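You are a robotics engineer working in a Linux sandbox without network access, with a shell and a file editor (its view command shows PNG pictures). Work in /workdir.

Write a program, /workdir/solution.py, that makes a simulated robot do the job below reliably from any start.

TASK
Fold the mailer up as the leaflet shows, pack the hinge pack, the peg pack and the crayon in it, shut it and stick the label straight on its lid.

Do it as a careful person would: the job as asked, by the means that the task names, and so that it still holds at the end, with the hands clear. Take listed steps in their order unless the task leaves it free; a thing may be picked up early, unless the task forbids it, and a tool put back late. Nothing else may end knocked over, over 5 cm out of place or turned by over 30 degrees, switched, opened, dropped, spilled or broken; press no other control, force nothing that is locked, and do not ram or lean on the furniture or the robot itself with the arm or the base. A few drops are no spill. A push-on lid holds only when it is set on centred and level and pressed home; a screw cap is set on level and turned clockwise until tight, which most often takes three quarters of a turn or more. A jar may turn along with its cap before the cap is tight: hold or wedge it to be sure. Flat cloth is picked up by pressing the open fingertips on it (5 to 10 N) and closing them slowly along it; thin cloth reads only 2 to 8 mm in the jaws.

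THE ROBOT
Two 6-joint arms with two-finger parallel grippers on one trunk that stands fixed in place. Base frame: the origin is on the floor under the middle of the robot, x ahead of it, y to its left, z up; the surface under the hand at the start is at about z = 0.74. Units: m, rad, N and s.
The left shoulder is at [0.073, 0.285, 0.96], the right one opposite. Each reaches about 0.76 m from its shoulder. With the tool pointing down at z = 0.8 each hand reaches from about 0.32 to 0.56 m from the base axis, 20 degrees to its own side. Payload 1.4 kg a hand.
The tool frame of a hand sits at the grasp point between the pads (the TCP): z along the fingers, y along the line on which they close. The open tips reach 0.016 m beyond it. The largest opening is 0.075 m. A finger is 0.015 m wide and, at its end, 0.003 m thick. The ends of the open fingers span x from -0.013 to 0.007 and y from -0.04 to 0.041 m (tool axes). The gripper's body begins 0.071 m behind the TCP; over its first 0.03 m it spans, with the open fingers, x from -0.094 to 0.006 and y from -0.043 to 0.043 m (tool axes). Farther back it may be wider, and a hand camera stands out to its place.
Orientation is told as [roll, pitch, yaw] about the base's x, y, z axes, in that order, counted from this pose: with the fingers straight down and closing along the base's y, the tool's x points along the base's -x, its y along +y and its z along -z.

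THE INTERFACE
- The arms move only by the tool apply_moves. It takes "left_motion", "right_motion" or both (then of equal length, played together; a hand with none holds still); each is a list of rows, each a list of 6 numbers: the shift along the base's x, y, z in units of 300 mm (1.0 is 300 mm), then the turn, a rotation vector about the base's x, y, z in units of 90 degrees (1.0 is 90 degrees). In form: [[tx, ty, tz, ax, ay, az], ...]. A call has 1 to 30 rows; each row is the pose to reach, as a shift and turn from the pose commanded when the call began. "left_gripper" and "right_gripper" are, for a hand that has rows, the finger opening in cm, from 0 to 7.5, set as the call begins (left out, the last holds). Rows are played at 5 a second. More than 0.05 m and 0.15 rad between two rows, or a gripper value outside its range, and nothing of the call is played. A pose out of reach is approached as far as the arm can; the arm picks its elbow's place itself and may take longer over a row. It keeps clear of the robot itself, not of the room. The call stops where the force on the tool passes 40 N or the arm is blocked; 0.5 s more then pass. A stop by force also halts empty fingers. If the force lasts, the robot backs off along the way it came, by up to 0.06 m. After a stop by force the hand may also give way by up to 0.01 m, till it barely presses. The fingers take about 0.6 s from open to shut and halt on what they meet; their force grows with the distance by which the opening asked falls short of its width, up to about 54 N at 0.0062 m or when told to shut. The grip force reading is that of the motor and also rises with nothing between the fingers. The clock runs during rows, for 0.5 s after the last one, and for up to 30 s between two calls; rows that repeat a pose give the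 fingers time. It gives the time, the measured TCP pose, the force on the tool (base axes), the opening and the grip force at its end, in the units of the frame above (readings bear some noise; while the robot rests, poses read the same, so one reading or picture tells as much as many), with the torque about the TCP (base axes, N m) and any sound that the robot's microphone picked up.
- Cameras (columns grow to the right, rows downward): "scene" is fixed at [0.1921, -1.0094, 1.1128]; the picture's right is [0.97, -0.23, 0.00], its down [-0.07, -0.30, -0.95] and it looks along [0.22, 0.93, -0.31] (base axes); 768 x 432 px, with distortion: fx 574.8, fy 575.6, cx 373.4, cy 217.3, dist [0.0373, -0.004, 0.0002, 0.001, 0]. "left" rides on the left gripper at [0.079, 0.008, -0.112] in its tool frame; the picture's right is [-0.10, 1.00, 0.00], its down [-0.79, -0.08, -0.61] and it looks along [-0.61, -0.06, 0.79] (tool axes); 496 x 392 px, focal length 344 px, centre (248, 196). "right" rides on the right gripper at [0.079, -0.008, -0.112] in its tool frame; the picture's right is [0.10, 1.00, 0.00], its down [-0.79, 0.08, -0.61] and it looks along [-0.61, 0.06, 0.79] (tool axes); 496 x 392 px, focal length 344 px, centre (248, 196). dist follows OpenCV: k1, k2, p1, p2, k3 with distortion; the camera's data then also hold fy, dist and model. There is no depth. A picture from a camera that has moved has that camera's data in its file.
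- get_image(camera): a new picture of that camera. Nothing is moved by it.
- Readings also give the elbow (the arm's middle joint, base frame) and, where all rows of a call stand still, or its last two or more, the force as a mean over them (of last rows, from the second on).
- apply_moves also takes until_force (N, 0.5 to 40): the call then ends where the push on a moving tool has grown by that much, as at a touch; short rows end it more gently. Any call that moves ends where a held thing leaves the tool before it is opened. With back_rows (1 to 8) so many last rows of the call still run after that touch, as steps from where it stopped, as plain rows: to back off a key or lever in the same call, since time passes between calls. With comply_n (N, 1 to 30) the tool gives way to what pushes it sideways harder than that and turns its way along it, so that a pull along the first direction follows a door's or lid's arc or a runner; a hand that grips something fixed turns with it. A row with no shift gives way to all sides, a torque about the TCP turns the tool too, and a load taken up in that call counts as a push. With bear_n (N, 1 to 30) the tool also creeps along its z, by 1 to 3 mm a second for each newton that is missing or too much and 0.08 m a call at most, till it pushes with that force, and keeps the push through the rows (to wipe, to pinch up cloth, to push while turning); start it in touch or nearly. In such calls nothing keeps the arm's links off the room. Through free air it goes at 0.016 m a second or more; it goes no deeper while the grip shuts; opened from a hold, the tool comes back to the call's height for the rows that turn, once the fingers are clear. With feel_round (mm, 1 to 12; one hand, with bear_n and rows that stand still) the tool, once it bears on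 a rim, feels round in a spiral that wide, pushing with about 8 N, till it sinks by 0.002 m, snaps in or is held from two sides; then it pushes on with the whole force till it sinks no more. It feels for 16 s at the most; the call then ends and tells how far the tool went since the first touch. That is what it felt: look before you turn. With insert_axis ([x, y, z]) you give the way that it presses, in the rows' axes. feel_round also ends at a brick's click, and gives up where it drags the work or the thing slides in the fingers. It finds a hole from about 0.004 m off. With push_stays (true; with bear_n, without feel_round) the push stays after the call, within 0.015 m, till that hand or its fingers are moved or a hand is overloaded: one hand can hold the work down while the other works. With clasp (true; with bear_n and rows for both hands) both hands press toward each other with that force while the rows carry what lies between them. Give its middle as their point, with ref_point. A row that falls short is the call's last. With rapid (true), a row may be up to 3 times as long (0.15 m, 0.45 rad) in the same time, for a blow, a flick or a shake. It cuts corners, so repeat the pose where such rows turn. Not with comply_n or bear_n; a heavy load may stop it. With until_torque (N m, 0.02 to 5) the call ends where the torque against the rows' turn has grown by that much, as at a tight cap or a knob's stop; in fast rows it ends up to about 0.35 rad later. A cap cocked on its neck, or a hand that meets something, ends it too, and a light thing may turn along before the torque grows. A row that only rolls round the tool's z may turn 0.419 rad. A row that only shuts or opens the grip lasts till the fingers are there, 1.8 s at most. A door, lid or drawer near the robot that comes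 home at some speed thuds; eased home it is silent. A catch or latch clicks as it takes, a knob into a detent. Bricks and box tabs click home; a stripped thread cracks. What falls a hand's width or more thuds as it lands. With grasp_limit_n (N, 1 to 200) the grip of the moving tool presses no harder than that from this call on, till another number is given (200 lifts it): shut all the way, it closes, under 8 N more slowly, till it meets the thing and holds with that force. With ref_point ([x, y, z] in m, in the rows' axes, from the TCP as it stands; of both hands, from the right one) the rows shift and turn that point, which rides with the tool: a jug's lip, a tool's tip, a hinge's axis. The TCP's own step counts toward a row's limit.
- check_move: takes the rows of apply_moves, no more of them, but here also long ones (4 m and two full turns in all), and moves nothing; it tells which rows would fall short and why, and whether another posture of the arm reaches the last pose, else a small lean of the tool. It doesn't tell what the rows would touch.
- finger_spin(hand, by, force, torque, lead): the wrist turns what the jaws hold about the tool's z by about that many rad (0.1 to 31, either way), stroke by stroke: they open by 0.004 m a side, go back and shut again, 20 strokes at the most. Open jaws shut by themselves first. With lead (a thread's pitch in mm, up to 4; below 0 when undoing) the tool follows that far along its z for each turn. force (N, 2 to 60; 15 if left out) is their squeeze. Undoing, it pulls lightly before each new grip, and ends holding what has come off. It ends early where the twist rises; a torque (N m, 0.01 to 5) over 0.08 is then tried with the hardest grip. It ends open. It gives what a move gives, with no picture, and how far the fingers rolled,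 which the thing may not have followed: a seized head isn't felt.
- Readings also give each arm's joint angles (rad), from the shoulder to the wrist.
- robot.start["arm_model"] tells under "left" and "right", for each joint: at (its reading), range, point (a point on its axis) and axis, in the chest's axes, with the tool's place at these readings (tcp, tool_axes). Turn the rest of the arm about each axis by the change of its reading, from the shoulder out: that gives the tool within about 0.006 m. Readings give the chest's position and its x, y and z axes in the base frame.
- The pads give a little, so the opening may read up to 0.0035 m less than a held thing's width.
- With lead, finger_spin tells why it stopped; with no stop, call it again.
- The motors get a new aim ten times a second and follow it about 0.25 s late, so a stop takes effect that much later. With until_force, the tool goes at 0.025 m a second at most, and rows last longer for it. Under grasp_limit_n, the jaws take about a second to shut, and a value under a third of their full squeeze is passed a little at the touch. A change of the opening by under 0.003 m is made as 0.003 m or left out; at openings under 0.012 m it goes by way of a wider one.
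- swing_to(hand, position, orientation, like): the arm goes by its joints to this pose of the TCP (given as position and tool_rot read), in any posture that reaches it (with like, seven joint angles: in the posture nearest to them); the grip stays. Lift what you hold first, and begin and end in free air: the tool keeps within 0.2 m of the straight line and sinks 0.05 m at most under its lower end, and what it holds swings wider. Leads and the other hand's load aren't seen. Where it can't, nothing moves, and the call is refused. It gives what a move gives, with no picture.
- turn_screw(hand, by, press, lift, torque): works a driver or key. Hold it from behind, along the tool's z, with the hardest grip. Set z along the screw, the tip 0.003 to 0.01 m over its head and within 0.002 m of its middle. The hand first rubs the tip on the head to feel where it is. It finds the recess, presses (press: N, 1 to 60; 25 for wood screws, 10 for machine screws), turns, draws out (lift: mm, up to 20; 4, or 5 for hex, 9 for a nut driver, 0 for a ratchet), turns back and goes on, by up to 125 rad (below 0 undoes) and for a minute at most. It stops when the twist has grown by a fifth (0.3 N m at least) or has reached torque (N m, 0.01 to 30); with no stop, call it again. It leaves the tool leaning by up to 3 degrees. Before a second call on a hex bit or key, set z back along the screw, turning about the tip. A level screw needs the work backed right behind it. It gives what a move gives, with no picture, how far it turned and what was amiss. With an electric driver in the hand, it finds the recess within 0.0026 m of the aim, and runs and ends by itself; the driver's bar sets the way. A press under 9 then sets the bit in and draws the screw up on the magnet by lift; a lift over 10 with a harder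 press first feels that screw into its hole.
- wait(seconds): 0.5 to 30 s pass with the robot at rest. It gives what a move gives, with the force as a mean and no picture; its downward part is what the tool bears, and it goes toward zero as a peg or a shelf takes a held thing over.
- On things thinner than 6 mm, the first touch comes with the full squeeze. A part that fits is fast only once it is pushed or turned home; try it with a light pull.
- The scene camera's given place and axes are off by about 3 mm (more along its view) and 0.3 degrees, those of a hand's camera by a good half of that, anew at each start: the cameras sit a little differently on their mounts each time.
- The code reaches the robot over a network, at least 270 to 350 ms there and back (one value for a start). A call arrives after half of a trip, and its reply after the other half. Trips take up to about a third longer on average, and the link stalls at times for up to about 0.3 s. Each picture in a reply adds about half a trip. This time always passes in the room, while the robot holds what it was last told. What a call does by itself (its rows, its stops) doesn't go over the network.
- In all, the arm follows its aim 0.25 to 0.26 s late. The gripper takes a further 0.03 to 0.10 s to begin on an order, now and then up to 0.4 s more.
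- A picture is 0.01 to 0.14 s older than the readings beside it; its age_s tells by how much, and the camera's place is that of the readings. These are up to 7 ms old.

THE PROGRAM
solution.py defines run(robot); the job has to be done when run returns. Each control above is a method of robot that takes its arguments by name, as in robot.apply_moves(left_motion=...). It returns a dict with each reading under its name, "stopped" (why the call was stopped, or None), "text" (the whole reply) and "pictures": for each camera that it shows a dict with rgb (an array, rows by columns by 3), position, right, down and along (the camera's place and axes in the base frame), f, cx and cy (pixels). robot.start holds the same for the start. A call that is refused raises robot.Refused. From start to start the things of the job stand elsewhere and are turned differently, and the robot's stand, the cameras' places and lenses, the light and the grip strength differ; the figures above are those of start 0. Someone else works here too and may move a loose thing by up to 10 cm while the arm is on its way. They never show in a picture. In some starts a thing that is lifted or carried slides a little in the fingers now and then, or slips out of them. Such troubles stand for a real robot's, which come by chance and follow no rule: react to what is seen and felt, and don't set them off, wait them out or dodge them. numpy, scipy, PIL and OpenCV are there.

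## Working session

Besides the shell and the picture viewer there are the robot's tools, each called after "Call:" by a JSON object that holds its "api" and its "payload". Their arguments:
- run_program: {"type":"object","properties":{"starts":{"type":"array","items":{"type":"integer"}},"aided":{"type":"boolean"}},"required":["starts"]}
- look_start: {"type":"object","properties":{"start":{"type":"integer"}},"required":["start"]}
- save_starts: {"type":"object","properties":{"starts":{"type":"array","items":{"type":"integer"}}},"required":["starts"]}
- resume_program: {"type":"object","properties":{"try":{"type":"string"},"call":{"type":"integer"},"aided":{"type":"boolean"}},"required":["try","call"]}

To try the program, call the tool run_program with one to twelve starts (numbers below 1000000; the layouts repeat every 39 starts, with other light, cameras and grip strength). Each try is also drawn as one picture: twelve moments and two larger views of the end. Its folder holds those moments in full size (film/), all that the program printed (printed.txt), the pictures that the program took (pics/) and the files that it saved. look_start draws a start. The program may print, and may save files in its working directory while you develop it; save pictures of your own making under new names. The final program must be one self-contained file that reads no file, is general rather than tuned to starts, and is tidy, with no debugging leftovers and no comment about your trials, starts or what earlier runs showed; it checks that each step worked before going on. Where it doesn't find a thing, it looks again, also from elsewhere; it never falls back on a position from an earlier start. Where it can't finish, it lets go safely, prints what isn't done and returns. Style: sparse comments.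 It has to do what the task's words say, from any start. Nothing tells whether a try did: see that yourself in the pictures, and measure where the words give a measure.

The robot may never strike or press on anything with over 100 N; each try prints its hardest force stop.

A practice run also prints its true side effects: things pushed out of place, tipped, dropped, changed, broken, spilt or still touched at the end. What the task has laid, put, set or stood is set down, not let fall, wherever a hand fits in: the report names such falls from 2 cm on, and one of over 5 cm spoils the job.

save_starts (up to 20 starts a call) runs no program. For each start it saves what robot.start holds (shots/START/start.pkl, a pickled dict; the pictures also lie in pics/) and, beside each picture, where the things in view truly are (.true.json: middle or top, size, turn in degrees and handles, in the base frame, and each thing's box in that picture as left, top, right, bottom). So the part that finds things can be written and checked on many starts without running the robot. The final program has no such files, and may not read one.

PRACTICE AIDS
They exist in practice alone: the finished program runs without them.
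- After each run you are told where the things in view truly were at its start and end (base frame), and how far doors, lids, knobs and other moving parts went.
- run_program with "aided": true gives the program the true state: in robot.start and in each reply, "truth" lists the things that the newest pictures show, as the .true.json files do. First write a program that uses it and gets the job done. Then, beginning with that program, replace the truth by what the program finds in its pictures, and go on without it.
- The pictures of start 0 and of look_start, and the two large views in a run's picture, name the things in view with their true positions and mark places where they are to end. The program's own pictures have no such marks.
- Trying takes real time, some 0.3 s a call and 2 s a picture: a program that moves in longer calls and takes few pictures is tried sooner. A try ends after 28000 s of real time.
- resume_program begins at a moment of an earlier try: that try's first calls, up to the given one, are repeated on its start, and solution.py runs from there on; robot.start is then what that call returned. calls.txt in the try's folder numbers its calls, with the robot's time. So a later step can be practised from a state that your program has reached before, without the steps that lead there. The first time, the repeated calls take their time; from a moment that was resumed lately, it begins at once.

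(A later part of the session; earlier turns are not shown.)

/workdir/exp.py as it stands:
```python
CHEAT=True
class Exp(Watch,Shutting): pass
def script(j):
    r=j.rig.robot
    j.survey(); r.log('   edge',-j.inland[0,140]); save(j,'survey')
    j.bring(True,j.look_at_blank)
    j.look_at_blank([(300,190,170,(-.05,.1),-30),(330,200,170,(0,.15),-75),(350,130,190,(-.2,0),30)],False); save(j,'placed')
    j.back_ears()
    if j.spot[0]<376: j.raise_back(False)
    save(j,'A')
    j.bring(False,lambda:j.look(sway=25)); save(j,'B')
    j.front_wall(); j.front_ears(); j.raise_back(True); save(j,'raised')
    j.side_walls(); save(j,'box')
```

```bash
cd /workdir && awk '$1>=109 || /^ /' runs/055_start25/log.txt | sed -n '/^109 /,$p' | cut -c1-210 | head -150
```

```text
109 img scene M388,-17,-93 beR=89 beL=87
   LOOK err [ 0.3 -0.1  0.3] moved [0.6 0.  0. ] 
   MEASURE beR 90 true 89 
== A at call 109, real 527s
== B at call 109, real 529s
   way (1, array([ 45. , -54.1,   0. ]), array([-0., -1., -0.]), 0.1)
110 over t284 R(46,-83,83) d(1,-1,0) F(-1,-1,0) g75  M388,-17,-93 beR=89 beL?=87
111 land t286 R(44,-82,6) d(-1,1,4) F(-1,-1,1) g75  M388,-17,-93 beR=89 beL?=87
112 level t288 R(50,-86,-1) d(-33,45,46) F(-1,-4,29) g75  M388,-17,-93 beR=89 beL?=87
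   level -1.0 35.24022714346076
113 level t290 R(49,-87,-0) d(-35,46,47) F(-2,2,30) g75  M388,-17,-93 beR=89 beL?=87
   level -2.3743019388186255 -0.4947039547281465
114 level t291 R(51,-86,-1) d(-33,45,46) F(-1,-3,30) g75  M388,-17,-93 beR=89 beL?=87
   level -1.1961087991951866 23.704665057356568
115 squeeze t297 R(50,-85,-0) d(-33,46,46) F(-2,0,29) g67  M386,-17,-93 beR=89 beL?=87
116 roll t300 R(44,-76,21) d(-8,-5,78) F(-0,1,30) g61  M386,-17,-93 beR=89 F=38 beL?=87
117 off t303 R(45,-93,47) d(0,0,-1) F(-2,1,1) g75  M386,-17,-93 beR=89 F=15 beL?=87
118 look t307 L(-194,-70,169) d(1,0,-1) F(-0,-1,0) g0 R(195,-69,168) d(-0,1,-2) F(-1,-1,-0) g0  M386,-17,-93 beR=89 F?=15 beL=87
119 img left M386,-17,-93 beR=89 F?=15 beL=87
120 img right M386,-17,-93 beR=89 F?=15 beL=87
121 img scene M386,-17,-93 beR=89 F?=15 beL=87
   LOOK err [ 0.7 -0.1  0. ] moved [-1.6  0.  -0.3] 
   choice 0 10
122 over t313 L(-45,-2,84) d(-1,0,4) F(-0,0,1) g0  M386,-17,-93 beR=89 F=15 beL=87
123 hold t316 L(-50,-10,-3) d(60,76,72) F(-3,-1,30) g0  M386,-17,-93 beR=89 F=15 beL=87
   choice 0.5 10
124 over t320 R(55,-96,58) d(0,2,2) F(-1,-0,1) g50  M386,-17,-93 beR?=89 F=15 beL=87
125 land t321 R(55,-96,12) d(0,1,4) F(2,-1,9) g50  M386,-17,-93 beR?=89 F=15 beL=87
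126 fold t328 R(57,-6,26) d(-8,-23,5) F(-1,-6,6) g51  M394,-19,-89 beR=89 F=124 beL=87
127  t330 R(57,-6,26) d(-8,-23,5) F(-1,-4,8) g51  M394,-19,-89 beR=89 F=124 beL=87
128  t345  M394,-19,-89 beR=89 F=124 beL=87
129 off t347 R(53,-40,81) d(-2,2,0) F(-0,1,-0) g50  M394,-19,-89 beR?=89 F=74 beL=87
130 off t349 L(-48,-8,76) d(1,-2,-1) F(1,0,-1) g0  M394,-19,-89 beR?=89 F=74 beL=87
131 look t353 L(-194,-71,169) d(1,-1,-1) F(0,-0,-1) g0 R(194,-70,170) d(-1,-0,0) F(-0,-0,0) g0  M394,-19,-89 beR?=89 F=74 beL=87
132 img left M394,-19,-89 beR?=89 F=74 beL=87
133 img right M394,-19,-89 beR?=89 F=74 beL=87
134 img scene M394,-19,-89 beR?=89 F=74 beL=87
   LOOK err [0.2 0.1 0.2] moved [ 7.5 -1.8  4.2] 
   MEASURE F 75 true 74 
   choice 0 10
135 over t358 R(131,1,83) d(1,1,3) F(-0,1,1) g0  M394,-19,-89 beR=89 F=74 beL?=87
136 hold t361 R(133,-0,4) d(-21,30,50) F(2,0,23) g0  M394,-19,-89 beR=89 F=74 beL?=87
   choice 20 10
137 over t365 L(-127,-66,92) d(-2,0,2) F(-0,-1,0) g44  M394,-19,-89 beR=89 F=74 beL?=87
138 down t367 L(-125,-58,30) d(0,-0,2) F(-1,-0,0) g44  M394,-19,-89 beR=89 F=74 beL?=87
139 pinch t368 L(-123,-50,30) d(0,-3,0) F(-1,-2,0) g29  M394,-19,-89 feL=5 beR=89 F=74 beL?=87
140 turn t375 L(-68,-38,32) d(5,-1,1) F(3,1,-2) g3  M392,-18,-88 feL=135 beR=89 F=80 beL=87
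141  t379 L(-63,-45,31) d(5,-1,0) F(2,0,-1) g3  M392,-18,-88 feL=152 beR=89 F=81 beL=87
142 back t381 L(-86,-27,32) d(4,2,0) F(1,1,-2) g2  M392,-18,-88 feL=101 beR=89 F=82 beL=87
143 off t384 L(-96,-38,91) d(-0,-1,-4) F(-0,1,-1) g24  M392,-18,-88 feL=84 beR=89 F=74 beL=87
144 off t385 R(130,-0,83) d(-2,1,-1) F(-0,-0,-1) g0  M392,-18,-88 feL=84 beR=89 F=74 beL=87
145 look t388 L(-194,-68,168) d(1,2,-2) F(0,1,0) g0 R(194,-67,170) d(-1,3,-0) F(0,1,-1) g0  M392,-18,-88 feL=84 beR=89 F?=74 beL=87
146 img left M392,-18,-88 feL=84 beR=89 F?=74 beL=87
147 img right M392,-18,-88 feL=84 beR=89 F?=74 beL=87
148 img scene M392,-18,-88 feL=84 beR=89 F?=74 beL=87
   LOOK err [-0.2 -0.6  0.1] moved [-2.4  0.3  0.9] 
   MEASURE feL 84 true 84 
   choice 0 10
149 over t393 L(-131,0,82) d(-1,0,2) F(-0,0,-0) g0  M392,-18,-88 feL=84 beR?=89 F=74 beL=87
150 hold t396 L(-134,-1,2) d(29,31,49) F(-2,-1,24) g0  M392,-18,-88 feL=84 beR?=89 F=74 beL=87
   choice 5 10
151 over t401 R(125,-67,92) d(-0,0,1) F(1,-0,0) g44  M392,-18,-88 feL=84 beR?=89 F=74 beL=87
152 down t402 R(124,-57,31) d(-1,1,3) F(-1,-0,1) g44  M392,-18,-88 feL=84 beR?=89 F=74 beL=87
153 pinch t404 R(124,-55,29) d(-1,-0,1) F(0,1,-0) g29  M392,-18,-88 feL=84 beR?=89 F=74 beL=87
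154 turn t411 R(71,-38,32) d(-3,-1,1) F(-1,-1,-1) g2  M390,-19,-89 feL=84 beR=89 feR=134 F=82 beL=87
155  t414 R(65,-45,31) d(-3,-1,1) F(-2,1,2) g2  M390,-19,-89 feL=84 beR=89 feR=152 F=82 beL=87
156 back t417 R(87,-29,33) d(-3,-0,1) F(-1,-1,-1) g2  M390,-19,-89 feL=84 beR=89 feR=102 F=82 beL=87
157 off t419 R(96,-37,92) d(1,-0,-3) F(-0,-0,-1) g24  M390,-19,-89 feL=84 beR=89 feR=84 F=74 beL=87
158 off t421 L(-131,-3,80) d(2,-1,-1) F(-0,0,-1) g0  M390,-19,-89 feL=84 beR=89 feR=84 F=74 beL=87
159 look t423 L(-195,-69,168) d(0,1,-2) F(0,1,-1) g0 R(195,-68,169) d(0,2,-1) F(-1,1,0) g0  M390,-19,-89 feL=84 beR=89 feR=84 F?=74 beL=87
160 img left M390,-19,-89 feL=84 beR=89 feR=84 F?=74 beL=87
161 img right M390,-19,-89 feL=84 beR=89 feR=84 F?=74 beL=87
162 img scene M390,-19,-89 feL=84 beR=89 feR=84 F?=74 beL=87
   LOOK err [-0.6 -0.5  0.1] moved [-2.4 -1.  -1. ] 
   MEASURE feR 88 true 84 
   choice 0 10
163 over t430 R(10,-0,83) d(-0,2,3) F(-0,-1,1) g0  M390,-19,-89 feL=84 beR=89 feR=84 F=74 beL=87
164 hold t433 R(15,-7,-0) d(-55,67,67) F(3,-1,27) g0  M390,-19,-89 feL=84 beR=89 feR=84 F=74 beL=87
   choice 2 10
   choice 49.0 10
165 over t435 L(-95,81,68) d(0,1,3) F(-2,-3,0) g32  M390,-19,-89 feL=84 beR=89 feR=84 F=74 beL=87
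166 down t437 L(-95,80,27) d(1,-0,4) F(-2,-4,0) g32  M390,-19,-89 feL=84 beR=89 feR=84 F=74 beL=87
167 pinch t438 L(-92,81,26) d(4,1,3) F(0,1,1) g2  M390,-19,-89 feL=84 beR=89 feR=84 F=74 beL=89
168 raise t444 L(-91,53,37) d(14,19,24) F(1,2,4) g2  M390,-19,-89 feL=84 beR=89 feR=84 F=74 beL=89 B=48
169 ease t446 L(-93,68,35) d(3,0,3) F(-1,-3,0) g2  M390,-19,-89 feL=84 beR=89 feR=84 F=74 beL=90 B=25
170 off t448 L(-97,68,67) d(-1,-3,-6) F(0,-1,-2) g32  M390,-19,-89 feL=84 beR=89 feR=84 F=74 beL=87 B=21
171 off t450 R(14,-10,79) d(-0,-2,-1) F(1,1,-1) g0  M394,-18,-89t21 feL=84 beR?=89 feR=84 F=74 beL=87 B=21
172 look t454 L(-195,-69,168) d(0,1,-2) F(0,0,0) g0 R(195,-70,169) d(-0,-0,-1) F(1,0,-0) g0  M394,-18,-89t21 feL=84 beR?=89 feR=84 F=74 beL=87 B?=21
173 img left M394,-18,-89t21 feL=84 beR?=89 feR=84 F=74 beL=87 B?=21
174 img right M394,-18,-89t21 feL=84 beR?=89 feR=84 F=74 beL=87 B?=21
175 img scene M394,-18,-89t21 feL=84 beR?=89 feR=84 F=74 beL=87 B?=21
   LOOK err [13.5 -3.6  0.6] moved [18.1 -2.1  0.5] !!!
   MEASURE B 0 true 21 !!!
   choice 0 10
176 over t460 R(10,-1,83) d(0,1,3) F(1,-2,0) g0  M394,-18,-89t21 feL=84 beR=89 feR=84 F=74 beL=87 B=21
177 hold t463 R(17,-7,-0) d(-53,68,68) F(3,-0,26) g0  M390,-19,-89 feL=84 beR=89 feR=84 F=74 beL=87 B=21
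   choice -1 4
   choice 73.3 10
178 over t466 L(-96,72,76) d(-1,2,3) F(1,2,1) g32  M390,-19,-89 feL=84 beR=89 feR=84 F=74 beL=87 B=21
179 down t468 L(-97,71,35) d(-1,1,4) F(1,3,-1) g32  M390,-19,-89 feL=84 beR=89 feR=84 F=74 beL=87 B=21
180 pinch t469 L(-93,70,34) d(3,0,3) F(0,-1,1) g2  M390,-17,-88 feL=84 beR=89 feR=84 F=74 beL=89 B=20
181 raise t475 L(-92,37,37) d(15,21,30) F(-1,-2,10) g2  M390,-17,-88 feL=84 beR=89 feR=84 F=74 beL=89 B=72
182 ease t478 L(-94,61,39) d(2,0,4) F(-1,-4,0) g2  M390,-17,-88 feL=84 beR=89 feR=84 F=74 beL=90 B=37
183 off t480 L(-96,63,76) d(-0,-0,1) F(0,-1,0) g32  M390,-17,-88 feL=84 beR=89 feR=84 F=74 beL=87 B=34
184 off t482 R(13,-9,78) d(-2,-2,-2) F(0,2,-1) g0  M390,-17,-88 feL=84 beR=89 feR=84 F=74 beL=87 B=34
185 look t485 L(-194,-68,168) d(1,2,-2) F(1,-0,0) g0 R(194,-71,167) d(-1,-1,-3) F(-1,-1,-0) g0  M390,-17,-88 feL=84 beR=89 feR=84 F=74 beL=87 B?=34
186 img left M390,-17,-88 feL=84 beR=89 feR=84 F?=74 beL=87 B?=34
187 img right M390,-17,-88 feL=84 beR=89 feR=84 F?=74 beL=87 B?=34
188 img scene M390,-17,-88 feL=84 beR=89 feR=84 F?=74 beL=87 B?=34
   LOOK err [ 0.6 -1.  -0.3] moved [-3.4  0.   0.7] 
   MEASURE B 34 true 34 
   choice 0 10
189 over t492 R(10,-0,83) d(0,2,3) F(1,-2,-0) g0  M390,-17,-88 feL=84 beR=89 feR=84 F=74 beL=87 B=34
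190 hold t495 R(16,-6,0) d(-53,69,68) F(2,-2,28) g0  M390,-17,-88 feL=84 beR=89 feR=84 F=74 beL=87 B=34
   choice -2 7
   choice 87.5 10
191 over t498 L(-94,64,79) d(2,1,4) F(1,3,-1) g32  M390,-17,-88 feL=84 beR=89 feR=84 F=74 beL=87 B=34
192 down t499 L(-95,62,38) d(1,-0,4) F(-2,-3,1) g32  M390,-17,-88 feL=84 beR=89 feR=84 F=74 beL=87 B=34
193 pinch t501 L(-94,63,36) d(2,0,2) F(-1,-0,0) g2  M391,-16,-88 feL=84 beR=89 feR=84 F=74 beL=89 B=34
194 raise t505 L(-92,31,29) d(16,22,26) F(-0,2,6) g2  M391,-16,-88 feL=84 beR=89 feR=84 F=74 beL=89 B=88
195 press t507 L(-94,32,28) d(28,35,41) F(-1,-2,11) g2  M391,-16,-88 feL=84 beR=89 feR=84 F=74 beL=89 B=88
196 off t508 R(15,-9,79) d(-0,-2,-1) F(1,-1,-0) g0  M395,-18,-86 feL=84 beR=89 feR=84 F=74 beL=88 B=88
197 look t512 R(194,-70,169) d(-1,0,-1) F(1,1,-0) g0  M395,-18,-86 feL=84 beR?=89 feR?=84 F=74 beL=88 B=88
198 img right M395,-18,-86 feL=84 beR?=89 feR?=84 F=74 beL=88 B=88
199 img scene M395,-18,-86 feL=84 beR?=89 feR?=84 F=74 beL=88 B=88
   LOOK err [0.9 0.3 0.3] moved [5.3 0.3 2.6] 
   MEASURE B 88 true 88 
200 more t516 L(-93,31,27) d(38,37,44) F(-2,-2,12) g2  M395,-17,-86 feL=84 beR?=89 feR?=84 F=74 beL=88 B=89
== raised at call 200, real 933s
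201 over t519 L(-97,31,26) d(35,42,47) F(0,-2,11) g2 R(240,-12,14) d(0,0,2) F(0,0,0) g0  M395,-16,-86t8 feL=84 beR?=89 feR?=84 oL=8 F?=74 beL=87 B=90
202 under t521 R(201,-16,7) d(12,0,-5) F(4,-2,-0) g0  M396,-12,-86t7 feL=84 beR?=89 feR?=84 oL=8 F?=74 beL=88 B=90
203 lower t523 L(-98,33,26) d(37,43,46) F(-1,-1,10) g2 R(174,-17,48) d(4,-2,-4) F(1,-0,-1) g0  M397,-10,-87 tR=10 iR=9 feL=84 oR=29 beR?=89 feR=84 F?=74 beL=89 B=90
204 up t527 R(79,-18,95) d(11,0,-2) F(2,1,1) g0  M397,-10,-87 tR=11 iR=9 feL=84 oR=90 beR?=89 feR=91 F?=74 beL=89 B?=90
205 open t529 R(82,-15,82) d(-5,6,11) F(0,0,3) g46  M397,-10,-87 tR=40 iR=13 feL=84 oR=90 beR?=89 feR=93 F?=74 beL=90 B?=90
206 over t532 R(91,-16,48) d(-24,26,23) F(-2,1,4) g46  M397,-10,-87 tR=57 iR=74 feL=84 oR=88 beR=89 feR=88 F?=74 beL=90 B?=90
207 down t535 R(73,-11,22) d(-16,12,12) F(-1,-1,2) g42  M397,-10,-87 tR=46 iR=99 feL=84 oR=89 beR=89 feR=89 F?=74 beL=89 B?=90
208 close t537 R(75,-11,23) d(-11,1,-0) F(-1,1,-2) g32  M397,-10,-87 tR=42 iR=111 feL=84 oR=89 beR=89 feR=89 F?=74 beL=89 B?=90
209 close t539 R(80,-10,22) d(-11,2,-3) F(-0,2,-2) g23  M398,-10,-87 tR=44 iR=117 feL=84 oR=90 beR=90 feR=89 F?=74 beL=89 B?=90
210 close t540 R(84,-10,24) d(-10,2,-4) F(-3,3,-3) g13  M397,-10,-87 tR=49 iR=124 feL=84 oR=90 beR=90 feR=90 F?=74 beL=90 B?=90
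211 deep t542 R(85,-9,22) d(-10,3,5) F(-0,-0,1) g14  M398,-11,-86 tR=49 iR=123 feL=84 oR=90 beR=90 feR=90 F?=74 beL=89 B?=90
212 flush t544 L(-101,35,26) d(67,52,53) F(3,-2,10) g2 R(92,-7,21) d(-49,25,17) F(-5,0,1) g8  M399,-12,-86 tR=56 iR=124 feL=84 oR=90 beR=90 feR=90 F?=74 beL=88 B?=90
213 slide t546 R(93,-7,8) d(-60,44,25) F(-6,1,3) g18  M400,-13,-85 tR=50 iR=123 feL=84 oR=90 beR=90 feR=90 F?=74 beL=87 B?=90
214 ease t549 L(-96,33,26) d(39,43,47) F(-2,-2,11) g2 R(88,-8,14) d(-10,4,-0) F(-1,2,-0) g15  M399,-14,-86 tR=50 iR=122 feL=84 oR=90 beR=90 feR=90 F?=74 beL=88 B?=90
215 off t551 R(94,-14,74) d(-1,-2,-4) F(-0,0,0) g16  M399,-15,-86 tR=32 iR=75 feL=84 oR=59 beR=89 feR=84 F?=74 beL=88 B?=90
216 shut t553 R(93,-7,77) d(-0,1,3) F(0,-1,1) g0  M399,-15,-86 tR=32 iR=74 feL=84 oR=52 beR=89 feR=84 F?=74 beL=88 B?=90
217 land t554 R(92,-6,68) d(-1,2,8) F(0,-0,4) g0  M399,-15,-86 tR=34 iR=82 feL=84 oR=50 beR=89 feR=84 F?=74 beL=88 B?=90
218 seat t557 R(93,-7,67) d(-13,31,34) F(-0,-1,15) g0  M399,-15,-86 tR=34 iR=82 feL=84 oR=50 beR=89 feR=85 F?=74 beL=88 B?=90
219 seat t559 R(93,-8,66) d(-23,53,50) F(0,-3,21) g0  M399,-15,-86 tR=34 iR=82 feL=84 oR=51 beR=89 feR=87 F?=74 beL=88 B?=90
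220 off t561 R(94,-9,84) d(1,-1,-2) F(0,-1,1) g0  M399,-15,-86 tR=31 iR=72 feL=84 oR=51 beR?=89 feR=84 F?=74 beL=88 B?=90
   clicks 0
```

```bash
cd /workdir && ls runs | tr '\n' ' '; ls runs/055_start25 | tr '\n' ' ' | cut -c1-1500; cat pp.py; cat lg; nproc; free -g
```

```text
003_start0 004_start0 005_start36 006_start36 007_start36 008_start36 009_start36 010_start16 010_start25 010_start28 010_start75 011_start25 011_start36 012_start16 013_start25 013_start36 014_start25 014_start36 015_start25 015_start36 016_start25 017_start25 018_start25 019_start36 020_start25 021_start25 022_start25 023_start25 024_start25 025_start25 026_start25 027_start25 028_start25 029_start25 030_start25 031_start25 032_start25 033_start25 034_start25 035_start25 036_start25 037_start25 038_start25 039_start25 040_start25 041_start25 042_start25 043_start25 044_start25 045_start25 046_start25 047_start25 048_start25 049_start25 049_start7 050_start25 051_start25 052_start11 052_start12 052_start22 052_start29 052_start33 052_start6 052_start8 052_start9 053_start12 053_start22 053_start25 053_start33 053_start6 054_start25 055_start12 055_start22 055_start25 055_start33 055_start6 calls.txt ck_A.pkl ck_B.pkl ck_box.pkl ck_placed.pkl ck_raised.pkl ck_survey.pkl exp.py film film.png log.txt look_055.pkl look_066.pkl look_076.pkl look_087.pkl look_098.pkl look_109.pkl look_121.pkl look_134.pkl look_148.pkl look_162.pkl look_175.pkl look_188.pkl look_199.pkl look_223.pkl look_231.pkl look_257.pkl p001_scene.pkl p003_left.pkl p004_right.pkl p006_left.pkl p007_right.pkl p009_left.pkl p010_right.pkl p012_left.pkl p013_right.pkl p015_left.pkl p016_right.pkl p018_left.pkl p019_right.pkl p021_left.pkl p022_right.pkl p024_left.pkl p025_right.pkl p026_scene.pkl p033_left.pkl p034_right.pkl p035_scene.pkl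 p037_left.pkl p038_right.pkl p040_left.pkl p041_right.pkl p043_left.pkl p044_right.pkl p045_scene.pkl p053_left.pkl p054_right.pkl p055_scene.pkl p064_left.pkl p065_right.pkl p066_scene.pkl p074_left.pkl p075_right.pkl p076_scene.pkl p085_left.pkl p086_right.pkl p087_scene.pkl p096_left.pkl p097_right.pkl p098_scene.pkl p107_left.pkl p108_right.pkl p109_scene.pkl p119_left.pkl p120_right.pkl p121_scene.pkl p132_left.pkl p133_right.pkl p134_scene.pkl p146_left.pkl p147_right.pkl p148_scene.pkl p160_left.pkl p161_right.pkl p162_scene.pkl p173_left.pkl p174_right.pkl p175_scene.pkl p186_left.pkl p187_right.pkl p188_scene.pkl p198_right.pkl p199_scene.pkl p222_right.pkl p223_scene.pkl p230_left.pkl p231_scene.pkl p255_left.pkl p256_right.pkl p257_scene.pkl pics printed.txt rec.pkl solution.py src 
import sys,pickle,glob,cv2,numpy as np
# p.py cols scale run:call ...
ims=[]
for a in sys.argv[3:]:
    run,ns=a.split(':')
    for n in ns.split(','):
        for f in glob.glob(f'/workdir/runs/{run}/p{int(n):03d}_*.pkl'):
            im=np.ascontiguousarray(pickle.load(open(f,'rb'))['pic']['rgb'][...,::-1])
            if im.shape[1]>600: im=np.ascontiguousarray(im[30:422,150:646])
            cv2.putText(im,a.split(':')[0][-7:]+' '+n,(3,16),0,.55,(0,255,255),2); ims.append(cv2.resize(im,None,fx=float(sys.argv[2]),fy=float(sys.argv[2]),interpolation=cv2.INTER_AREA))
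c=int(sys.argv[1])
while len(ims)%c: ims.append(ims[0]*0)
cv2.imwrite('/workdir/v/m.png',np.vstack([np.hstack(ims[i:i+c]) for i in range(0,len(ims),c)]))
#!/bin/bash
# lg run [from line] [cols]; hides the walls that are locked
for d in /workdir/runs/$1*; do echo $d; tail -n +${2:-1} $d/log.txt | sed -E 's/stopped in row [0-9]+ \([a-z]+ hand\): the held thing left the tool; the commanded pose is now the( measured one)?/LEFT/g' | if [ -z "$ALL" ]; then sed -E 's/ (t|i|o|fe|be)[LR]\??=(8[5-9]|9[0-5])//g'; else cat; fi | cut -c1-${3:-220}; done
2
               total        used        free      shared  buff/cache   available
Mem:               3           0           3           0           0           3
Swap:              0           0           0
```

```bash
cd /workdir && for r in 035_start25 039_start25; do echo $r; grep -vE '^ ' runs/$r/log.txt | cut -c1-200 | head -45; done; cat runs/039_start25/exp.py
```

```text
035_start25
135 img right M385,6,-95 tR=74 iR=105 feL=84 oR=90 beR?=90 feR=90 F=83 beL?=93 B=89
136 up t326 R(96,-8,82) d(1,-0,-3) F(-1,-0,-1) g30  M385,6,-95 tR=74 iR=105 feL=84 oR=90 beR?=90 feR=90 F?=83 beL?=93 B=89
137 shut t328 R(93,-6,75) d(-1,2,3) F(0,-0,1) g0  M385,6,-95 tR=74 iR=105 feL=84 oR=90 beR?=90 feR=90 F?=83 beL?=93 B=89
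138 land t329 R(94,-7,63) d(-0,1,3) F(-0,-0,1) g0  M385,6,-95 tR=74 iR=105 feL=84 oR=90 beR?=90 feR=90 F=83 beL?=93 B=89
139 push t331 R(96,-10,58) d(-7,9,10) F(1,-0,2) g0  M385,6,-95 tR=76 iR=103 feL=84 oR=90 beR?=90 feR=90 F=83 beL?=93 B=89

140 push t333 R(97,-11,57) d(-16,21,21) F(-1,-0,8) g0  heard: click, click M384,6,-95 tR=81 iR=98 feL=84 oR=90 beR?=90 feR=90 F=88 beL?=93 B=89

141 push t335 R(97,-11,56) d(-27,36,33) F(0,-1,14) g0  M384,6,-95 tR=84 iR=97 feL=84 oR=90 beR?=90 feR=90 F=88 beL?=93 B=89

142 push t337 R(99,-12,53) d(-42,55,47) F(-1,-2,23) g0  M384,6,-95 tR=94 iR=86 feL=84 oR=90 beR?=90 feR=90 F=88 beL?=93 B=89
right joints allow a turn about the tool's z of: [1.396, -2.967]
chest position: [-0.0003, 0.0001, 0.9599]
chest axes: [[1.0, 0.0, 0.0003], [0.0, 1.0, -0.0001], [-0.0003, 0.0001, 1.0]]
143 off t340 R(100,-13,99) d(1,-1,-4) F(-0,-0,-1) g0  M385,5,-94 tR=93 iR=86 feL=84 oR=90 beR?=90 feR=89 F?=88 beL?=93 B=89
144 img right M385,5,-94 tR=93 iR=86 feL=84 oR=90 beR?=90 feR=89 F?=88 beL=92 B=89
== pressed at call 144, real 44s
145 open t343 L(-96,38,25) d(0,-0,-0) F(0,-1,-0) g25  M385,5,-94 tR=93 iR=86 feL=84 oR=90 beR?=90 feR=89 F?=88 beL=87 B=89
146 img scene M385,5,-94 tR=93 iR=86 feL=84 oR=90 beR?=90 feR=89 F?=88 beL=87 B?=89
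147 img left M385,5,-94 tR=93 iR=86 feL=84 oR=90 beR?=90 feR=89 F?=88 beL=87 B?=89
039_start25
148 img right M385,5,-94 tR=93 iR=86 feL=84 oR=90 beR?=90 feR=89 F?=88 beL=87 B?=89
149 over t346 R(94,-9,85) d(-1,1,5) F(0,1,-0) g28  M385,5,-94 tR=93 iR=86 feL=84 oR=90 beR?=90 feR=89 F?=88 beL=87 B?=89
150 down t348 R(94,-9,34) d(-1,1,6) F(1,-0,1) g28  M385,5,-94 tR=93 iR=86 feL=84 oR=90 beR?=90 feR=89 F?=88 beL=87 B?=89
151 pinch t350 R(94,-9,32) d(-1,1,4) F(-0,1,1) g9  M386,12,-94 tR=93 iR=88 feL=84 oR=90 beR?=90 feR=90 F?=88 beL=87 B=89
152 away t352 L(-155,-10,94) d(1,-0,-1) F(3,2,-0) g25  M386,12,-94 tR=93 iR=88 feL=84 oR=90 beR?=90 feR=90 F=88 beL=87 B?=89
153 over t354 L(-240,-11,13) d(0,1,1) F(1,0,1) g0 R(100,-9,30) d(-26,34,32) F(-0,-2,12) g9  M385,11,-94t8 tR=93 iR=88 feL?=84 oR=90 beR?=90 feR=90 F=88 beL?=87 B=89
154 under t356 L(-214,-11,3) d(-24,6,-9) F(-7,-0,0) g0  M387,8,-94t9 tR=93 iR=88 feL?=84 oR=90 beR?=90 feR=90 tL=-4 F=88 iL=-5 beL?=87 B=89
155 lower t359 L(-179,-10,48) d(-8,4,-4) F(-1,1,-1) g0 R(103,-8,31) d(-26,37,33) F(2,-1,11) g9  M388,3,-94 tR=94 iR=86 feL=84 oR=90 beR?=90 feR=90 oL=30 tL=11 F=88 iL=10 beL?=87 B?=89
156 up t363 L(-77,-17,97) d(-9,1,-2) F(-2,-0,0) g0  M388,3,-94 tR=94 iR=86 feL=90 oR=90 beR?=90 feR=90 oL=90 tL=18 F?=88 iL=13 beL?=87 B?=89
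157 open t365 L(-82,-13,81) d(6,7,9) F(0,1,3) g46  M388,3,-94 tR=94 iR=86 feL=90 oR=90 beR?=90 feR=90 oL=90 tL=40 F?=88 iL=13 beL=90 B?=89
158 over t367 L(-95,-19,46) d(22,22,20) F(1,-0,6) g46  M388,3,-94 tR=94 iR=86 feL=89 oR=90 beR?=90 feR=90 oL=82 tL=89 F?=88 iL=21 beL=89 B?=89
159 down t370 L(-83,-17,17) d(6,5,6) F(1,0,1) g42  M388,3,-94 tR=94 iR=86 feL=89 oR=90 beR?=90 feR=90 oL=88 tL=94 F=88 iL=49 beL=89 B?=89
160 close t373 L(-86,-17,20) d(-0,-5,-3) F(0,-2,-1) g30  M388,3,-94 tR=94 iR=86 feL=90 oR=90 beR?=90 feR=90 oL=90 tL=99 F=88 iL=53 beL=90 B?=89
161 close t374 L(-90,-16,20) d(0,-4,-5) F(-1,1,-0) g22  M388,3,-94 tR=94 iR=86 feL=90 oR=90 beR?=90 feR=90 oL=90 tL=92 F=88 iL=69 beL=90 B?=89
162 close t376 L(-94,-16,23) d(1,-4,-5) F(-1,-0,-0) g14  M388,3,-94 tR=94 iR=86 feL=90 oR=90 beR?=90 feR=90 oL=90 tL=70 F?=88 iL=102 beL=90 B?=89
163 deep t377 L(-95,-15,21) d(1,-3,3) F(-1,-2,5) g14  M388,3,-94 tR=94 iR=87 feL=90 oR=90 beR?=90 feR=90 oL=90 tL=70 F?=88 iL=103 beL=90 B?=89
164 flush t379 L(-99,-15,20) d(44,18,17) F(5,-4,9) g9 R(109,-6,31) d(-52,49,37) F(-3,-0,11) g9  M388,2,-94 tR=94 iR=87 feL=90 oR=90 beR?=90 feR=90 oL=90 tL=72 F?=88 iL=108 beL=90 B?=89
165 slide t381 L(-104,-16,5) d(51,34,21) F(4,-0,6) g17  heard: click, click M388,2,-94 tR=94 iR=87 feL=90 oR=90 beR?=90 feR=90 oL=90 tL=80 F?=88 iL=100 beL=90 B?=89
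166 ease t383 L(-97,-14,12) d(1,-2,-2) F(1,0,-1) g17 R(104,-7,31) d(-25,38,33) F(1,-1,13) g9  M388,2,-94 tR=94 iR=86 feL=90 oR=90 beR?=90 feR=90 oL=90 tL=80 F?=88 iL=99 beL=90 B?=89
167 off t385 L(-95,-13,75) d(-0,-1,-3) F(-0,0,-2) g17  M388,2,-94 tR=94 iR=86 feL=90 oR=90 beR?=90 feR=90 oL=90 tL=80 F?=88 iL=99 beL=90 B?=89
168 img left M388,2,-94 tR=94 iR=86 feL=90 oR=90 beR?=90 feR=90 oL=90 tL=80 F?=88 iL=99 beL=90 B?=89
169 shut t387 L(-92,-8,76) d(1,0,2) F(-0,-1,-0) g0  M388,2,-94 tR=94 iR=86 feL=90 oR=90 beR?=90 feR=90 oL=90 tL=80 F?=88 iL=99 beL=90 B?=89
170 land t389 L(-92,-8,63) d(1,0,3) F(-0,-0,1) g0  M388,2,-94 tR=94 iR=86 feL=90 oR=90 beR?=90 feR=90 oL=90 tL=80 F?=88 iL=99 beL=90 B?=89
171 seat t391 L(-94,-12,58) d(14,25,24) F(0,-1,10) g0  M388,2,-94 tR=94 iR=86 feL=90 oR=90 beR?=90 feR=90 oL=90 tL=80 F?=88 iL=99 beL=90 B?=89
172 seat t393 L(-93,-13,56) d(25,45,38) F(0,-1,16) g0  M388,2,-94 tR=94 iR=86 feL=90 oR=90 beR?=90 feR=90 oL=90 tL=95 F?=88 iL=86 beL=90 B?=89
173 off t395 L(-95,-14,72) d(-2,-1,-4) F(1,0,-2) g0  M388,2,-94 tR=94 iR=86 feL=90 oR=90 beR?=90 feR=90 oL=90 tL=94 F?=88 iL=86 beL=90 B?=89
clicks 0
174 img left M388,2,-94 tR=94 iR=86 feL=90 oR=90 beR?=90 feR=90 oL=90 tL=94 F?=88 iL=86 beL=90 B?=89
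175 unload t398 R(100,-6,32) d(5,4,4) F(1,-1,-1) g9  M388,5,-94 tR=93 iR=87 feL=90 oR=90 beR?=90 feR=90 oL=90 tL=94 F?=88 iL=86 beL=90 B?=89
176 off t400 R(96,-42,85) d(1,-0,-0) F(1,0,-1) g26  M388,7,-94 tR=92 iR=87 feL=90 oR=90 beR?=90 feR=90 oL=90 tL=94 F?=88 iL=86 beL=90 B?=89
177 park t402 L(-214,-18,128) d(1,2,-2) F(-0,2,-0) g0 R(215,-21,131) d(-0,-1,1) F(-1,-2,-0) g26  M388,7,-94 tR=92 iR?=87 feL=90 oR=90 beR?=90 feR=90 oL=90 tL=94 F?=88 iL=86 beL=90 B?=89
178 img scene M388,7,-94 tR=92 iR?=87 feL=90 oR=90 beR?=90 feR=90 oL=90 tL=94 F?=88 iL=86 beL=90 B?=89
== box at call 178, real 160s
class Exp(Folding): pass
RESUME=('035_start25','pressed',147)
def script(j):
    r=j.rig.robot; r.get_image(camera='right'); j.R,j.t=r.box()
    H=j.hold_wall(1)
    L=j.stance(-1,(0,-.9,1)); x,y,z=L.where()
    j.run(L,[L(x,y-30,z+60),L(x+60,y-50,z+70)],'away')
    j.roll(-1); r.get_image(camera='left')
    r.log('clicks',j.seat(-1)); r.get_image(camera='left')
    j.let_go(1)
    j.go('park',**j.park(-1),**j.park(1)); r.get_image(camera='scene')
    save(j,'box')
```

View /workdir/start0/pics/000_scene.png

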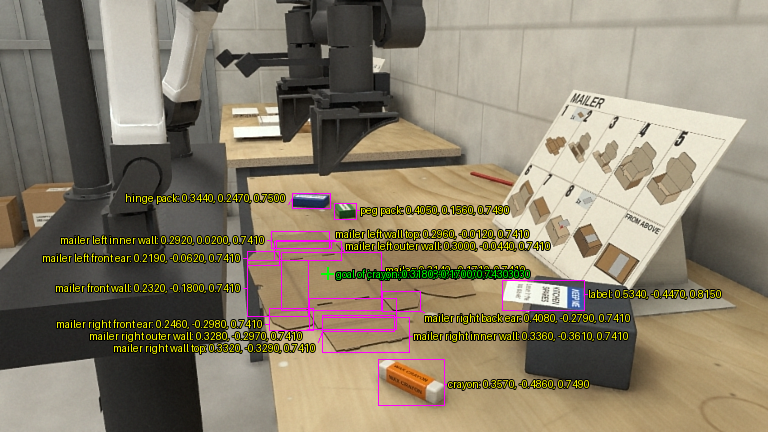

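```bash
cd /workdir && for r in 040 046 050 051; do echo "#### $r"; cat runs/${r}_start25/exp.py; done; ./lg 046 | grep -v '^$' | cut -c1-190
```

```text
#### 040
class Exp(Shutting):
    def put(s,name,side,place,width):
        r=s.rig.robot; T=r.T[name]; c=vec(*T['centre'][:2],.740)*1e3; A=s.rig.arm[HAND[side]]
        def pose(sign,z,lam=29):
            u=sign*vec(cos(T['yaw']),sin(T['yaw']),0); R=tool_axes(u*sin(lam)+EZ*cos(lam),u)
            return c+z*EZ-R@TIP,R
        sign=max((1,-1),key=lambda g:A.slack(pose(g,5),pose(g,100))); r.log(name,A.slack(pose(sign,5)))
        S=s.stance(side,(0,-.55,1)); x,y=place[0]*side,place[1]
        s.run(S,pose(sign,90),'over',grip=min(75,width+30))
        s.run(S,pose(sign,4),'down',step=20,rest=1)
        s.run(S,S.arm.aim,'grip',grip=0,grasp_limit_n=15)
        s.run(S,[pose(sign,110),S(170,-10,110),S(x,y,95)],'carry')
        s.run(S,S(x,y,6),'lower',step=15,rest=1)
        s.run(S,[S.arm.aim]*3+[S(x,y,100)],'release',grip=width+7,grasp_limit_n=200,step=25)
        r.get_image(camera=S.hand); r.log(r.T[name])
RESUME=('039_start25','box')
def script(j):
    r=j.rig.robot; j.R,j.t=r.box()
    j.put('hinge pack',-1,(-42,2),45); j.put('peg pack',-1,(12,0),35); j.go('park',**j.park(-1))
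    j.put('crayon',1,(54,4),19); j.go('park',**j.park(1))
    r.get_image(camera='scene'); j.R,j.t=r.box()
    save(j,'packed')
    j.wings(); r.get_image(camera='scene')
    save(j,'pliers')
    S=j.stance(1,(1.2,0,1),EX)
    j.run(S,[S(60,40,118)]*2+[S(150,40,118)],'off',grip=60); r.get_image(camera='right'); r.get_image(camera='scene')
#### 046
class Exp(Shutting): pass
RESUME=('044_start25','pliers')
def script(j):
    r=j.rig.robot
    j.tuck(); save(j,'corner')
    j.press_lid()
    j.go('park',**j.park(-1),**j.park(1)); j.rig.wait(10); r.get_image(camera='scene'); save(j,'shut')
#### 050
class Exp(Shutting):
    def lab(self,c,out,a,psi,cam,force=None,gap=0):
        w=np.cross(EZ,out); up=out*sin(a)+EZ*cos(a); lean=up*cos(psi)+w*sin(psi)
        n=np.cross(up,w); R=tool_axes(lean,cam*np.cross(lean,n))
        return c-R@TIP,R
RESUME=('046_start25','shut')
def script(j):
    r=j.rig.robot; known_errors(j,25)
    def lab():
        L=r.T['label']; r.log('   label',{k:v for k,v in L.items() if k not in('name','box')})
    L=r.T['label']; c=np.array(L['centre'])*1e3; out=-turn(EZ,L['yaw'])[:,1]; e=c+out*45
    o=(out,55,0,-1)
    j.go('near',grip={'right':26},right=[j.lab(e+out*50+EZ*60,*o),j.lab(e+out*20+EZ*8,*o)],rest=1); r.get_image(camera='right')
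    j.go('in',right=j.lab(e-out*13-EZ*0,*o),step=10,rest=1); r.get_image(camera='right'); lab()
    j.go('pinch',grip={'right':0},grasp_limit_n=200,rest=2); r.get_image(camera='right'); lab()
    save(j,'pinched')
    for k in (20,45,80,110):
        j.go('pull',right=j.lab(e-out*13+(out*.5+EZ*.86)*k,*o),step=6,rest=1); r.get_image(camera='right'); lab()
    r.get_image(camera='scene')
    save(j,'peeled')
#### 051
class Exp(Shutting):
    def lab(self,c,out,a,psi,cam,force=None,gap=0):
        w=np.cross(EZ,out); up=out*sin(a)+EZ*cos(a); lean=up*cos(psi)+w*sin(psi)
        n=np.cross(up,w); R=tool_axes(lean,cam*np.cross(lean,n))
        return c-R@TIP+n*np.sign(n[2])*gap,R
RESUME=('050_start25','peeled')
def script(j):
    r=j.rig.robot; A=j.rig.arm['right']; j.R,j.t=r.box()
    def lab(*cams):
        for c in cams: r.get_image(camera=c)
        L=r.T['label']; R,t=r.box(); r.log('   label',R.T@(np.array(L['centre'])*1e3-t),'yaw',L['yaw']-r.T['mailer']['yaw'],'tilt',L['tilt'],L['foot_top_z'],{k:v for k,v in L.items() if k not in('name','box','centre','yaw','tilt','foot_top_z','size')})
    L=r.T['label']; v=A.R.T@(np.array(L['centre'])*1e3-A.tip); r.log('in hand',v)
    ell=45+v[2]; out=-j.R@EY; P=lambda x,y,z:j.t+j.R@vec(x,y,z); o=(out,55,0,-1)
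    side=(j.R.T@j.lab(P(0,0,0),*o)[1]@EX)[0]*v[0]
    at=lambda s,rise=0,a=55,gap=0,short=0:j.lab(P(-side,47.5-(ell-short)*cos(s),59.5+(ell-short)*sin(s)+rise),out,a,0,-1,gap=gap)
    S=j.stance(-1,(.7,0,1),EX*1.)
    r.log(A.slack(at(42,20)),A.slack(at(4)),S.arm.slack(S(0,25,60)))
    j.go('carry',right=[(A.aim[0]+vec(-40,100,20),A.aim[1]),at(42,20)],left=S(90,25,130),grip={'left':0},rest=1); lab('left','right')
    def settle(pose):
        j.go('settle',right=pose,step=5,rest=1); e=pose[0]+pose[1]@TIP-A.tip; j.go('settle',right=(pose[0]+e,pose[1]),rest=1); return e
    e=settle(at(42,8)); lab('left')
    sh=lambda pose:(pose[0]+e*vec(1,1,0),pose[1])
    j.go('touch',right=sh(at(42,-1)),step=3,rest=1); lab('left')
    j.go('arc',right=[sh(at(s,short=(42-s)/25)) for s in(34,26,18)],step=4,rest=1); lab('left')
    j.go('arc',right=[sh(at(s,short=(42-s)/25)) for s in(12,7)],step=4,rest=1); lab('left','scene')
    save(j,'laid')
    j.run(S,[S(0,28,80),S(0,28,62),S(0,28,59,-4*EZ)],'press',step=15,rest=1); lab('left')
    j.go('open',grip={'right':10},right=sh(at(7,gap=5,short=1.4)),rest=2); lab('right')
    p,R=A.aim
    j.go('away',right=(p+out*30+EZ*4,R),step=5,rest=1); lab('right')
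    j.go('away',right=(p+out*50+EZ*40,R),step=10,rest=1); lab('right')
    save(j,'left')
    j.go('park',right=(p+out*50+EZ*60+j.R@EX*120,R))
    j.run(S,j.lift_off(S,50),'off'); lab('left','scene')
/workdir/runs/046_start25
217 lean t492 L(-66,26,92) d(7,19,26) F(1,2,4) g5  M397,11,-97t1 F=89 wL=172 B=91 L=36 wR=103
218 behind t495 L(-68,26,92) d(2,4,7) F(0,1,2) g5 R(42,9,194) d(-0,1,5) F(-0,1,1) g50  M398,13,-97 F=89 wL=172 B=91 L=36 wR=103
219 sweep t497 L(-72,27,95) d(6,-18,-18) F(0,-3,-0) g5 R(43,-17,173) d(-11,26,18) F(-1,5,3) g50  M399,16,-96 F=89 wL=172 B=91 L=34 wR=103 T=21
220 sweep t499 L(-71,26,95) d(-2,-12,-23) F(-2,-2,0) g5 R(44,-23,161) d(-13,19,19) F(-1,2,4) g50  M399,16,-96t1 F=89 wL=172 B=91 L=34 wR=103 T=38
221 sweep t500 L(-68,25,97) d(-10,-1,-24) F(-1,1,0) g5 R(45,-23,143) d(-12,7,17) F(-1,2,4) g50  M399,15,-96t1 F=89 wL=172 B=91 L=33 wR=103 T=62
222 sweep t502 L(-67,23,96) d(-18,12,-21) F(-1,3,-0) g5 R(47,-16,131) d(-9,-12,15) F(1,-4,5) g50  M399,15,-95t1 F=90 wL=172 B=91 L=33 wR=103 T=78
223 sweep t503 L(-61,18,99) d(-18,22,-11) F(-1,4,0) g5 R(53,-1,117) d(1,-26,1) F(0,-2,2) g50  M397,8,-92t2 F?=90 wL=172 B=91 L=31 wR=103 T=109
224 close t506 L(-67,20,94) d(-1,-6,-6) F(-1,-1,-0) g6 R(48,-4,118) d(-0,9,11) F(2,-1,4) g32  M395,11,-92 F?=90 wL=172 B=91 L=34 wR=103 T=116
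225 lower t507 L(-67,12,81) d(-1,-3,-8) F(-1,0,1) g6 R(47,-15,99) d(-8,12,17) F(3,-0,4) g28  M397,14,-92 F=90 wL=172 B?=91 L=50 wR=103 T=116
226 leave t510 L(-138,11,82) d(17,-3,-5) F(1,1,-2) g16 R(47,-31,63) d(-9,5,15) F(-1,1,1) g15 LEFT left hand out of reach, approached as far as the arm can: row 9 (row 9: joint 6 at its end (
227  t511 L(-140,11,81) d(15,-3,-6) F(0,-2,0) g16 R(46,-31,63) d(-9,6,15) F(-0,1,1) g15  left hand out of reach, approached as far as the arm can: row 1 (row 1: joint 6 at its end (1 is at t
== corner at call 227, real 64s
228 open t513 R(54,-45,58) d(3,2,-5) F(-0,-0,0) g44  M404,14,-93 F=89 wL=103 B?=91 L=81 wR=103 T=98
229 open t514 R(56,-54,56) d(2,5,1) F(0,1,1) g58  M404,14,-93 F=89 wL=103 B?=91 L=83 wR=103 T=96
230 press t516 R(56,-56,49) d(-1,8,3) F(-0,1,1) g58  M404,14,-93 F=89 wL=103 B?=91 L=88 wR=103 T=92
231 press t518 R(57,-57,43) d(-4,11,7) F(1,-0,5) g58  M404,14,-93 F=89 wL=103 B?=91 L=91 wR=103 T=88
232 press t519 R(58,-57,42) d(-17,22,21) F(3,-2,12) g58  M404,14,-93 F=89 wL=103 B?=91 L=92 wR=103 T=88
233 press t521 R(59,-56,41) d(-36,40,37) F(3,-4,20) g58  M404,14,-93 F=89 wL=103 B?=91 L=92 wR=103 T=88
234 ease t524 R(49,-54,45) d(7,-3,-9) F(-0,-0,0) g58  M404,14,-93 F=89 wL=103 B?=91 L=92 wR=103 T=88
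235 ease t525 R(49,-54,51) d(7,-4,-10) F(-1,-0,-0) g58  M404,14,-93 F=89 wL=103 B?=91 L=92 wR=103 T=88
236 ease t527 R(49,-43,82) d(7,-3,-10) F(1,-1,-0) g58  M404,14,-93 F=89 wL=103 B?=91 L=92 wR=103 T=88
237 park t532 L(-216,-17,131) d(-1,3,1) F(-0,1,-1) g16 R(221,-24,121) d(6,-4,-9) F(-1,2,-0) g58  M404,14,-93 F=89 wL=103 B?=91 L=92 wR=103 T=88
238  t543  M404,14,-93 F=89 wL=103 B?=91 L=92 wR=103 T=88
239 img scene M404,14,-93 F=89 wL=103 B?=91 L=92 wR=103 T=88
== shut at call 239, real 107s
```

```bash
cd /workdir && ./lg 041 | grep -v '^$' | cut -c1-190; ./lg 040 | grep -v '^$' | cut -c1-150 | head -30; cat load.py; cat /tmp/d1.py
```

```text
/workdir/runs/041_start25
203 beside t461 L(-155,54,168) d(2,-1,0) F(1,-1,-1) g39  M396,13,-99 F?=89 B?=89
204 around t464 L(-62,55,118) d(-0,-1,1) F(0,1,-0) g39  M396,13,-99 F=89 B=89
205 pinch t465 L(-63,55,118) d(-1,-0,1) F(-1,-1,-0) g2  M396,13,-99 F=89 B=90 L=2
206 behind t469 L(-63,54,117) d(8,6,18) F(-1,-0,3) g2 R(121,97,123) d(-1,-1,6) F(1,-2,0) g50  M396,13,-99 F?=89 B=90 L=2
207 sweep t474 L(-55,51,117) d(-4,25,17) F(-0,3,4) g2 R(60,70,130) d(5,-13,-4) F(2,-4,0) g50  M396,7,-99 F?=89 B=90 L=2 wR=172
208 close t475 L(-56,54,117) d(5,10,15) F(1,-0,3) g2 R(56,49,124) d(1,-3,0) F(0,0,-1) g26  M397,6,-99 F?=89 B=90 L=2 wR=160
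209 close t477 L(-58,55,117) d(11,6,16) F(1,-2,1) g2 R(58,50,124) d(-2,-4,6) F(2,-3,1) g8  M396,7,-100 F?=89 B=90 L=3 wR=172
210 off t479 L(-165,54,117) d(-0,-1,-0) F(1,-3,-1) g50  M397,7,-100 F?=89 B=90 L=3 wR=172
211 behind t481 L(-123,96,112) d(-1,-2,-5) F(-1,1,0) g50 R(59,50,123) d(-14,7,26) F(-0,-0,5) g8  M397,7,-100 F?=89 B=90 L=3 wR=172
212 sweep t485 L(-56,66,124) d(-2,-13,-6) F(-1,-2,-2) g51 R(53,48,122) d(-3,30,23) F(3,-0,6) g8  M400,10,-100 F?=89 wL=157 B=91 L=4 wR=172
213 close t487 L(-57,47,118) d(-2,-3,-4) F(-1,2,-0) g26 R(54,51,123) d(-10,11,22) F(-1,1,4) g8  M402,11,-101 F?=89 wL=147 B=91 L=4 wR=172
214 close t489 L(-59,53,117) d(1,-1,-0) F(-1,-2,-1) g6 R(55,50,123) d(-16,5,23) F(-1,0,3) g8  M399,11,-99 F?=89 wL=172 B=91 L=3 wR=172
215 leave t492 L(-60,53,116) d(10,4,16) F(-1,-1,4) g6 R(149,52,118) d(-1,-0,0) F(-1,1,-0) g34  M399,8,-98 F?=89 wL=172 B=91 L=2 wR=103
216 img right M399,8,-98 F?=89 wL=172 B=91 L=2 wR=103
== pliers at call 216, real 110s
/workdir/runs/040_start25
hinge pack 43.22429384376245
179 over t405 L(-310,-9,91) d(0,1,1) F(1,-1,-1) g75  M388,7,-94 F?=88 B?=89
180 down t407 L(-310,-10,7) d(-0,-0,3) F(0,0,-0) g75  M388,7,-94 F?=88 B?=89
181 grip t410 L(-309,-9,5) d(1,0,1) F(-1,0,-0) g45  M388,7,-94 F?=88 B?=89
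182 carry t414 L(-42,-2,93) d(-0,-4,-2) F(-2,-2,-1) g45  M388,7,-94 F=89 B=89
183 lower t417 L(-41,0,8) d(1,-2,2) F(0,0,2) g45  M388,7,-94 F=89 B=89
184 release t419 L(-43,1,96) d(-1,-1,-4) F(-0,-1,-1) g52  M388,7,-94 F=89 B=89
185 img left M388,7,-94 F=89 B=89
{'name': 'hinge pack', 'centre': [0.391, 0.043, 0.753], 'size': [0.075, 0.045, 0.02], 'yaw': -3.0, 'tilt': 0, 'foot_top_z': [0.743, 0.763]}
peg pack 68.19449743143355
186 over t422 L(-282,101,91) d(2,-0,1) F(1,-1,0) g65  M396,13,-99 F?=89 B?=89
187 down t424 L(-282,102,7) d(2,0,3) F(-0,1,0) g65  M396,13,-99 F?=89 B?=89
188 grip t427 L(-282,102,5) d(2,0,1) F(0,0,0) g34  M396,13,-99 F?=89 B?=89
189 carry t431 L(12,-1,95) d(-0,-1,-0) F(-1,-1,-1) g34  M396,13,-99 F=89 B=89
190 lower t433 L(13,-0,10) d(1,-0,4) F(-0,0,-0) g34  M396,13,-99 F=89 B=89
191 release t436 L(11,-1,95) d(-1,-1,-5) F(1,-0,-1) g42  M396,13,-99 F=89 B=89
192 img left M396,13,-99 F=89 B=89
{'name': 'peg pack', 'centre': [0.389, -0.01, 0.752], 'size': [0.055, 0.035, 0.018], 'yaw': -4.0, 'tilt': 0, 'foot_top_z': [0.743, 0.761]}
193 park t438 L(-215,-17,129) d(0,3,-1) F(-0,1,-2) g42  M396,13,-99 F?=89 B?=89
crayon 29.133256274610662
194 over t441 R(357,-31,94) d(-2,-0,4) F(-1,-1,-1) g49  M396,13,-99 F=89 B=89
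195 down t443 R(356,-29,10) d(-3,2,6) F(-0,0,-1) g49  M396,13,-99 F=89 B=89
196 grip t446 R(358,-30,8) d(-1,1,4) F(0,0,0) g18  M396,13,-99 F=89 B=89
197 carry t450 R(55,4,100) d(1,-0,5) F(2,-1,-0) g18  M396,13,-99 F=89 B=89
198 lower t452 R(53,5,12) d(-1,1,6) F(-0,-0,3) g18  M396,13,-99 F=89 B=89
199 release t455 R(54,4,100) d(0,-0,0) F(1,0,-1) g26  M396,13,-99 F=89 B=89
200 img right M396,13,-99 F=89 B=89
{'name': 'crayon', 'centre': [0.389, -0.04, 0.752], 'size': [0.08, 0.019, 0.019], 'yaw': -3.0, 'tilt': 0, 'foot_top_z': [0.743, 0.762]}
201 park t457 R(213,-16,132) d(-2,4,2) F(-0,2,-0) g26  M396,13,-99 F?=89 B?=89
import glob as _g
def load(ns, parts='abcdefghijk'):
    for f in sorted(_g.glob('/workdir/src/*.py')):
        if f.split('/')[-1][0] in parts: exec(compile(open(f).read(), f, 'exec'), ns)
    exec(compile(open('/workdir/dev.py').read(), 'dev.py', 'exec'), ns)
exec(open('/workdir/vis.py').read())
import io,contextlib,re
_l=Arm.loaded
def _ease(s,side,poses,*a,_e=Job.ease,**k): return _e(s,side,poses,*a,**k)
class D(Folding):
    dry=1
    def look(s,*sides,sway=0):
        sides=sides or tuple(HAND); s.rig.robot.angles=s.angles
        s.go('look',{HAND[x]:0 for x in sides},**{HAND[x]:s.lookout(x) for x in sides})
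    def measure(s,n,*a): return s.angles[n]
Arm.loaded=lambda s,p,R,f,pt:(p,R)
c=vec(*map(float,sys.argv[1:4])); F=Fake(25,c); j=D(F); j.spot=c; F.check=False
o=io.StringIO()
with contextlib.redirect_stdout(o):
    j.look(); F.check=True; F.angles=j.angles
    j.back_ears(); j.raise_back(False); j.front_wall(); j.front_ears(); j.raise_back(True)
seen=set()
for l in o.getvalue().splitlines():
    w=l.split()
    if not w[0].isdigit(): continue
    bad=[x for x in w if '=' in x and '.tip' not in x and x not in seen or re.match(r'[lr]:(-|\d$)',x)]; seen=set(w)
    if bad: print(*w[:2],*bad)
```

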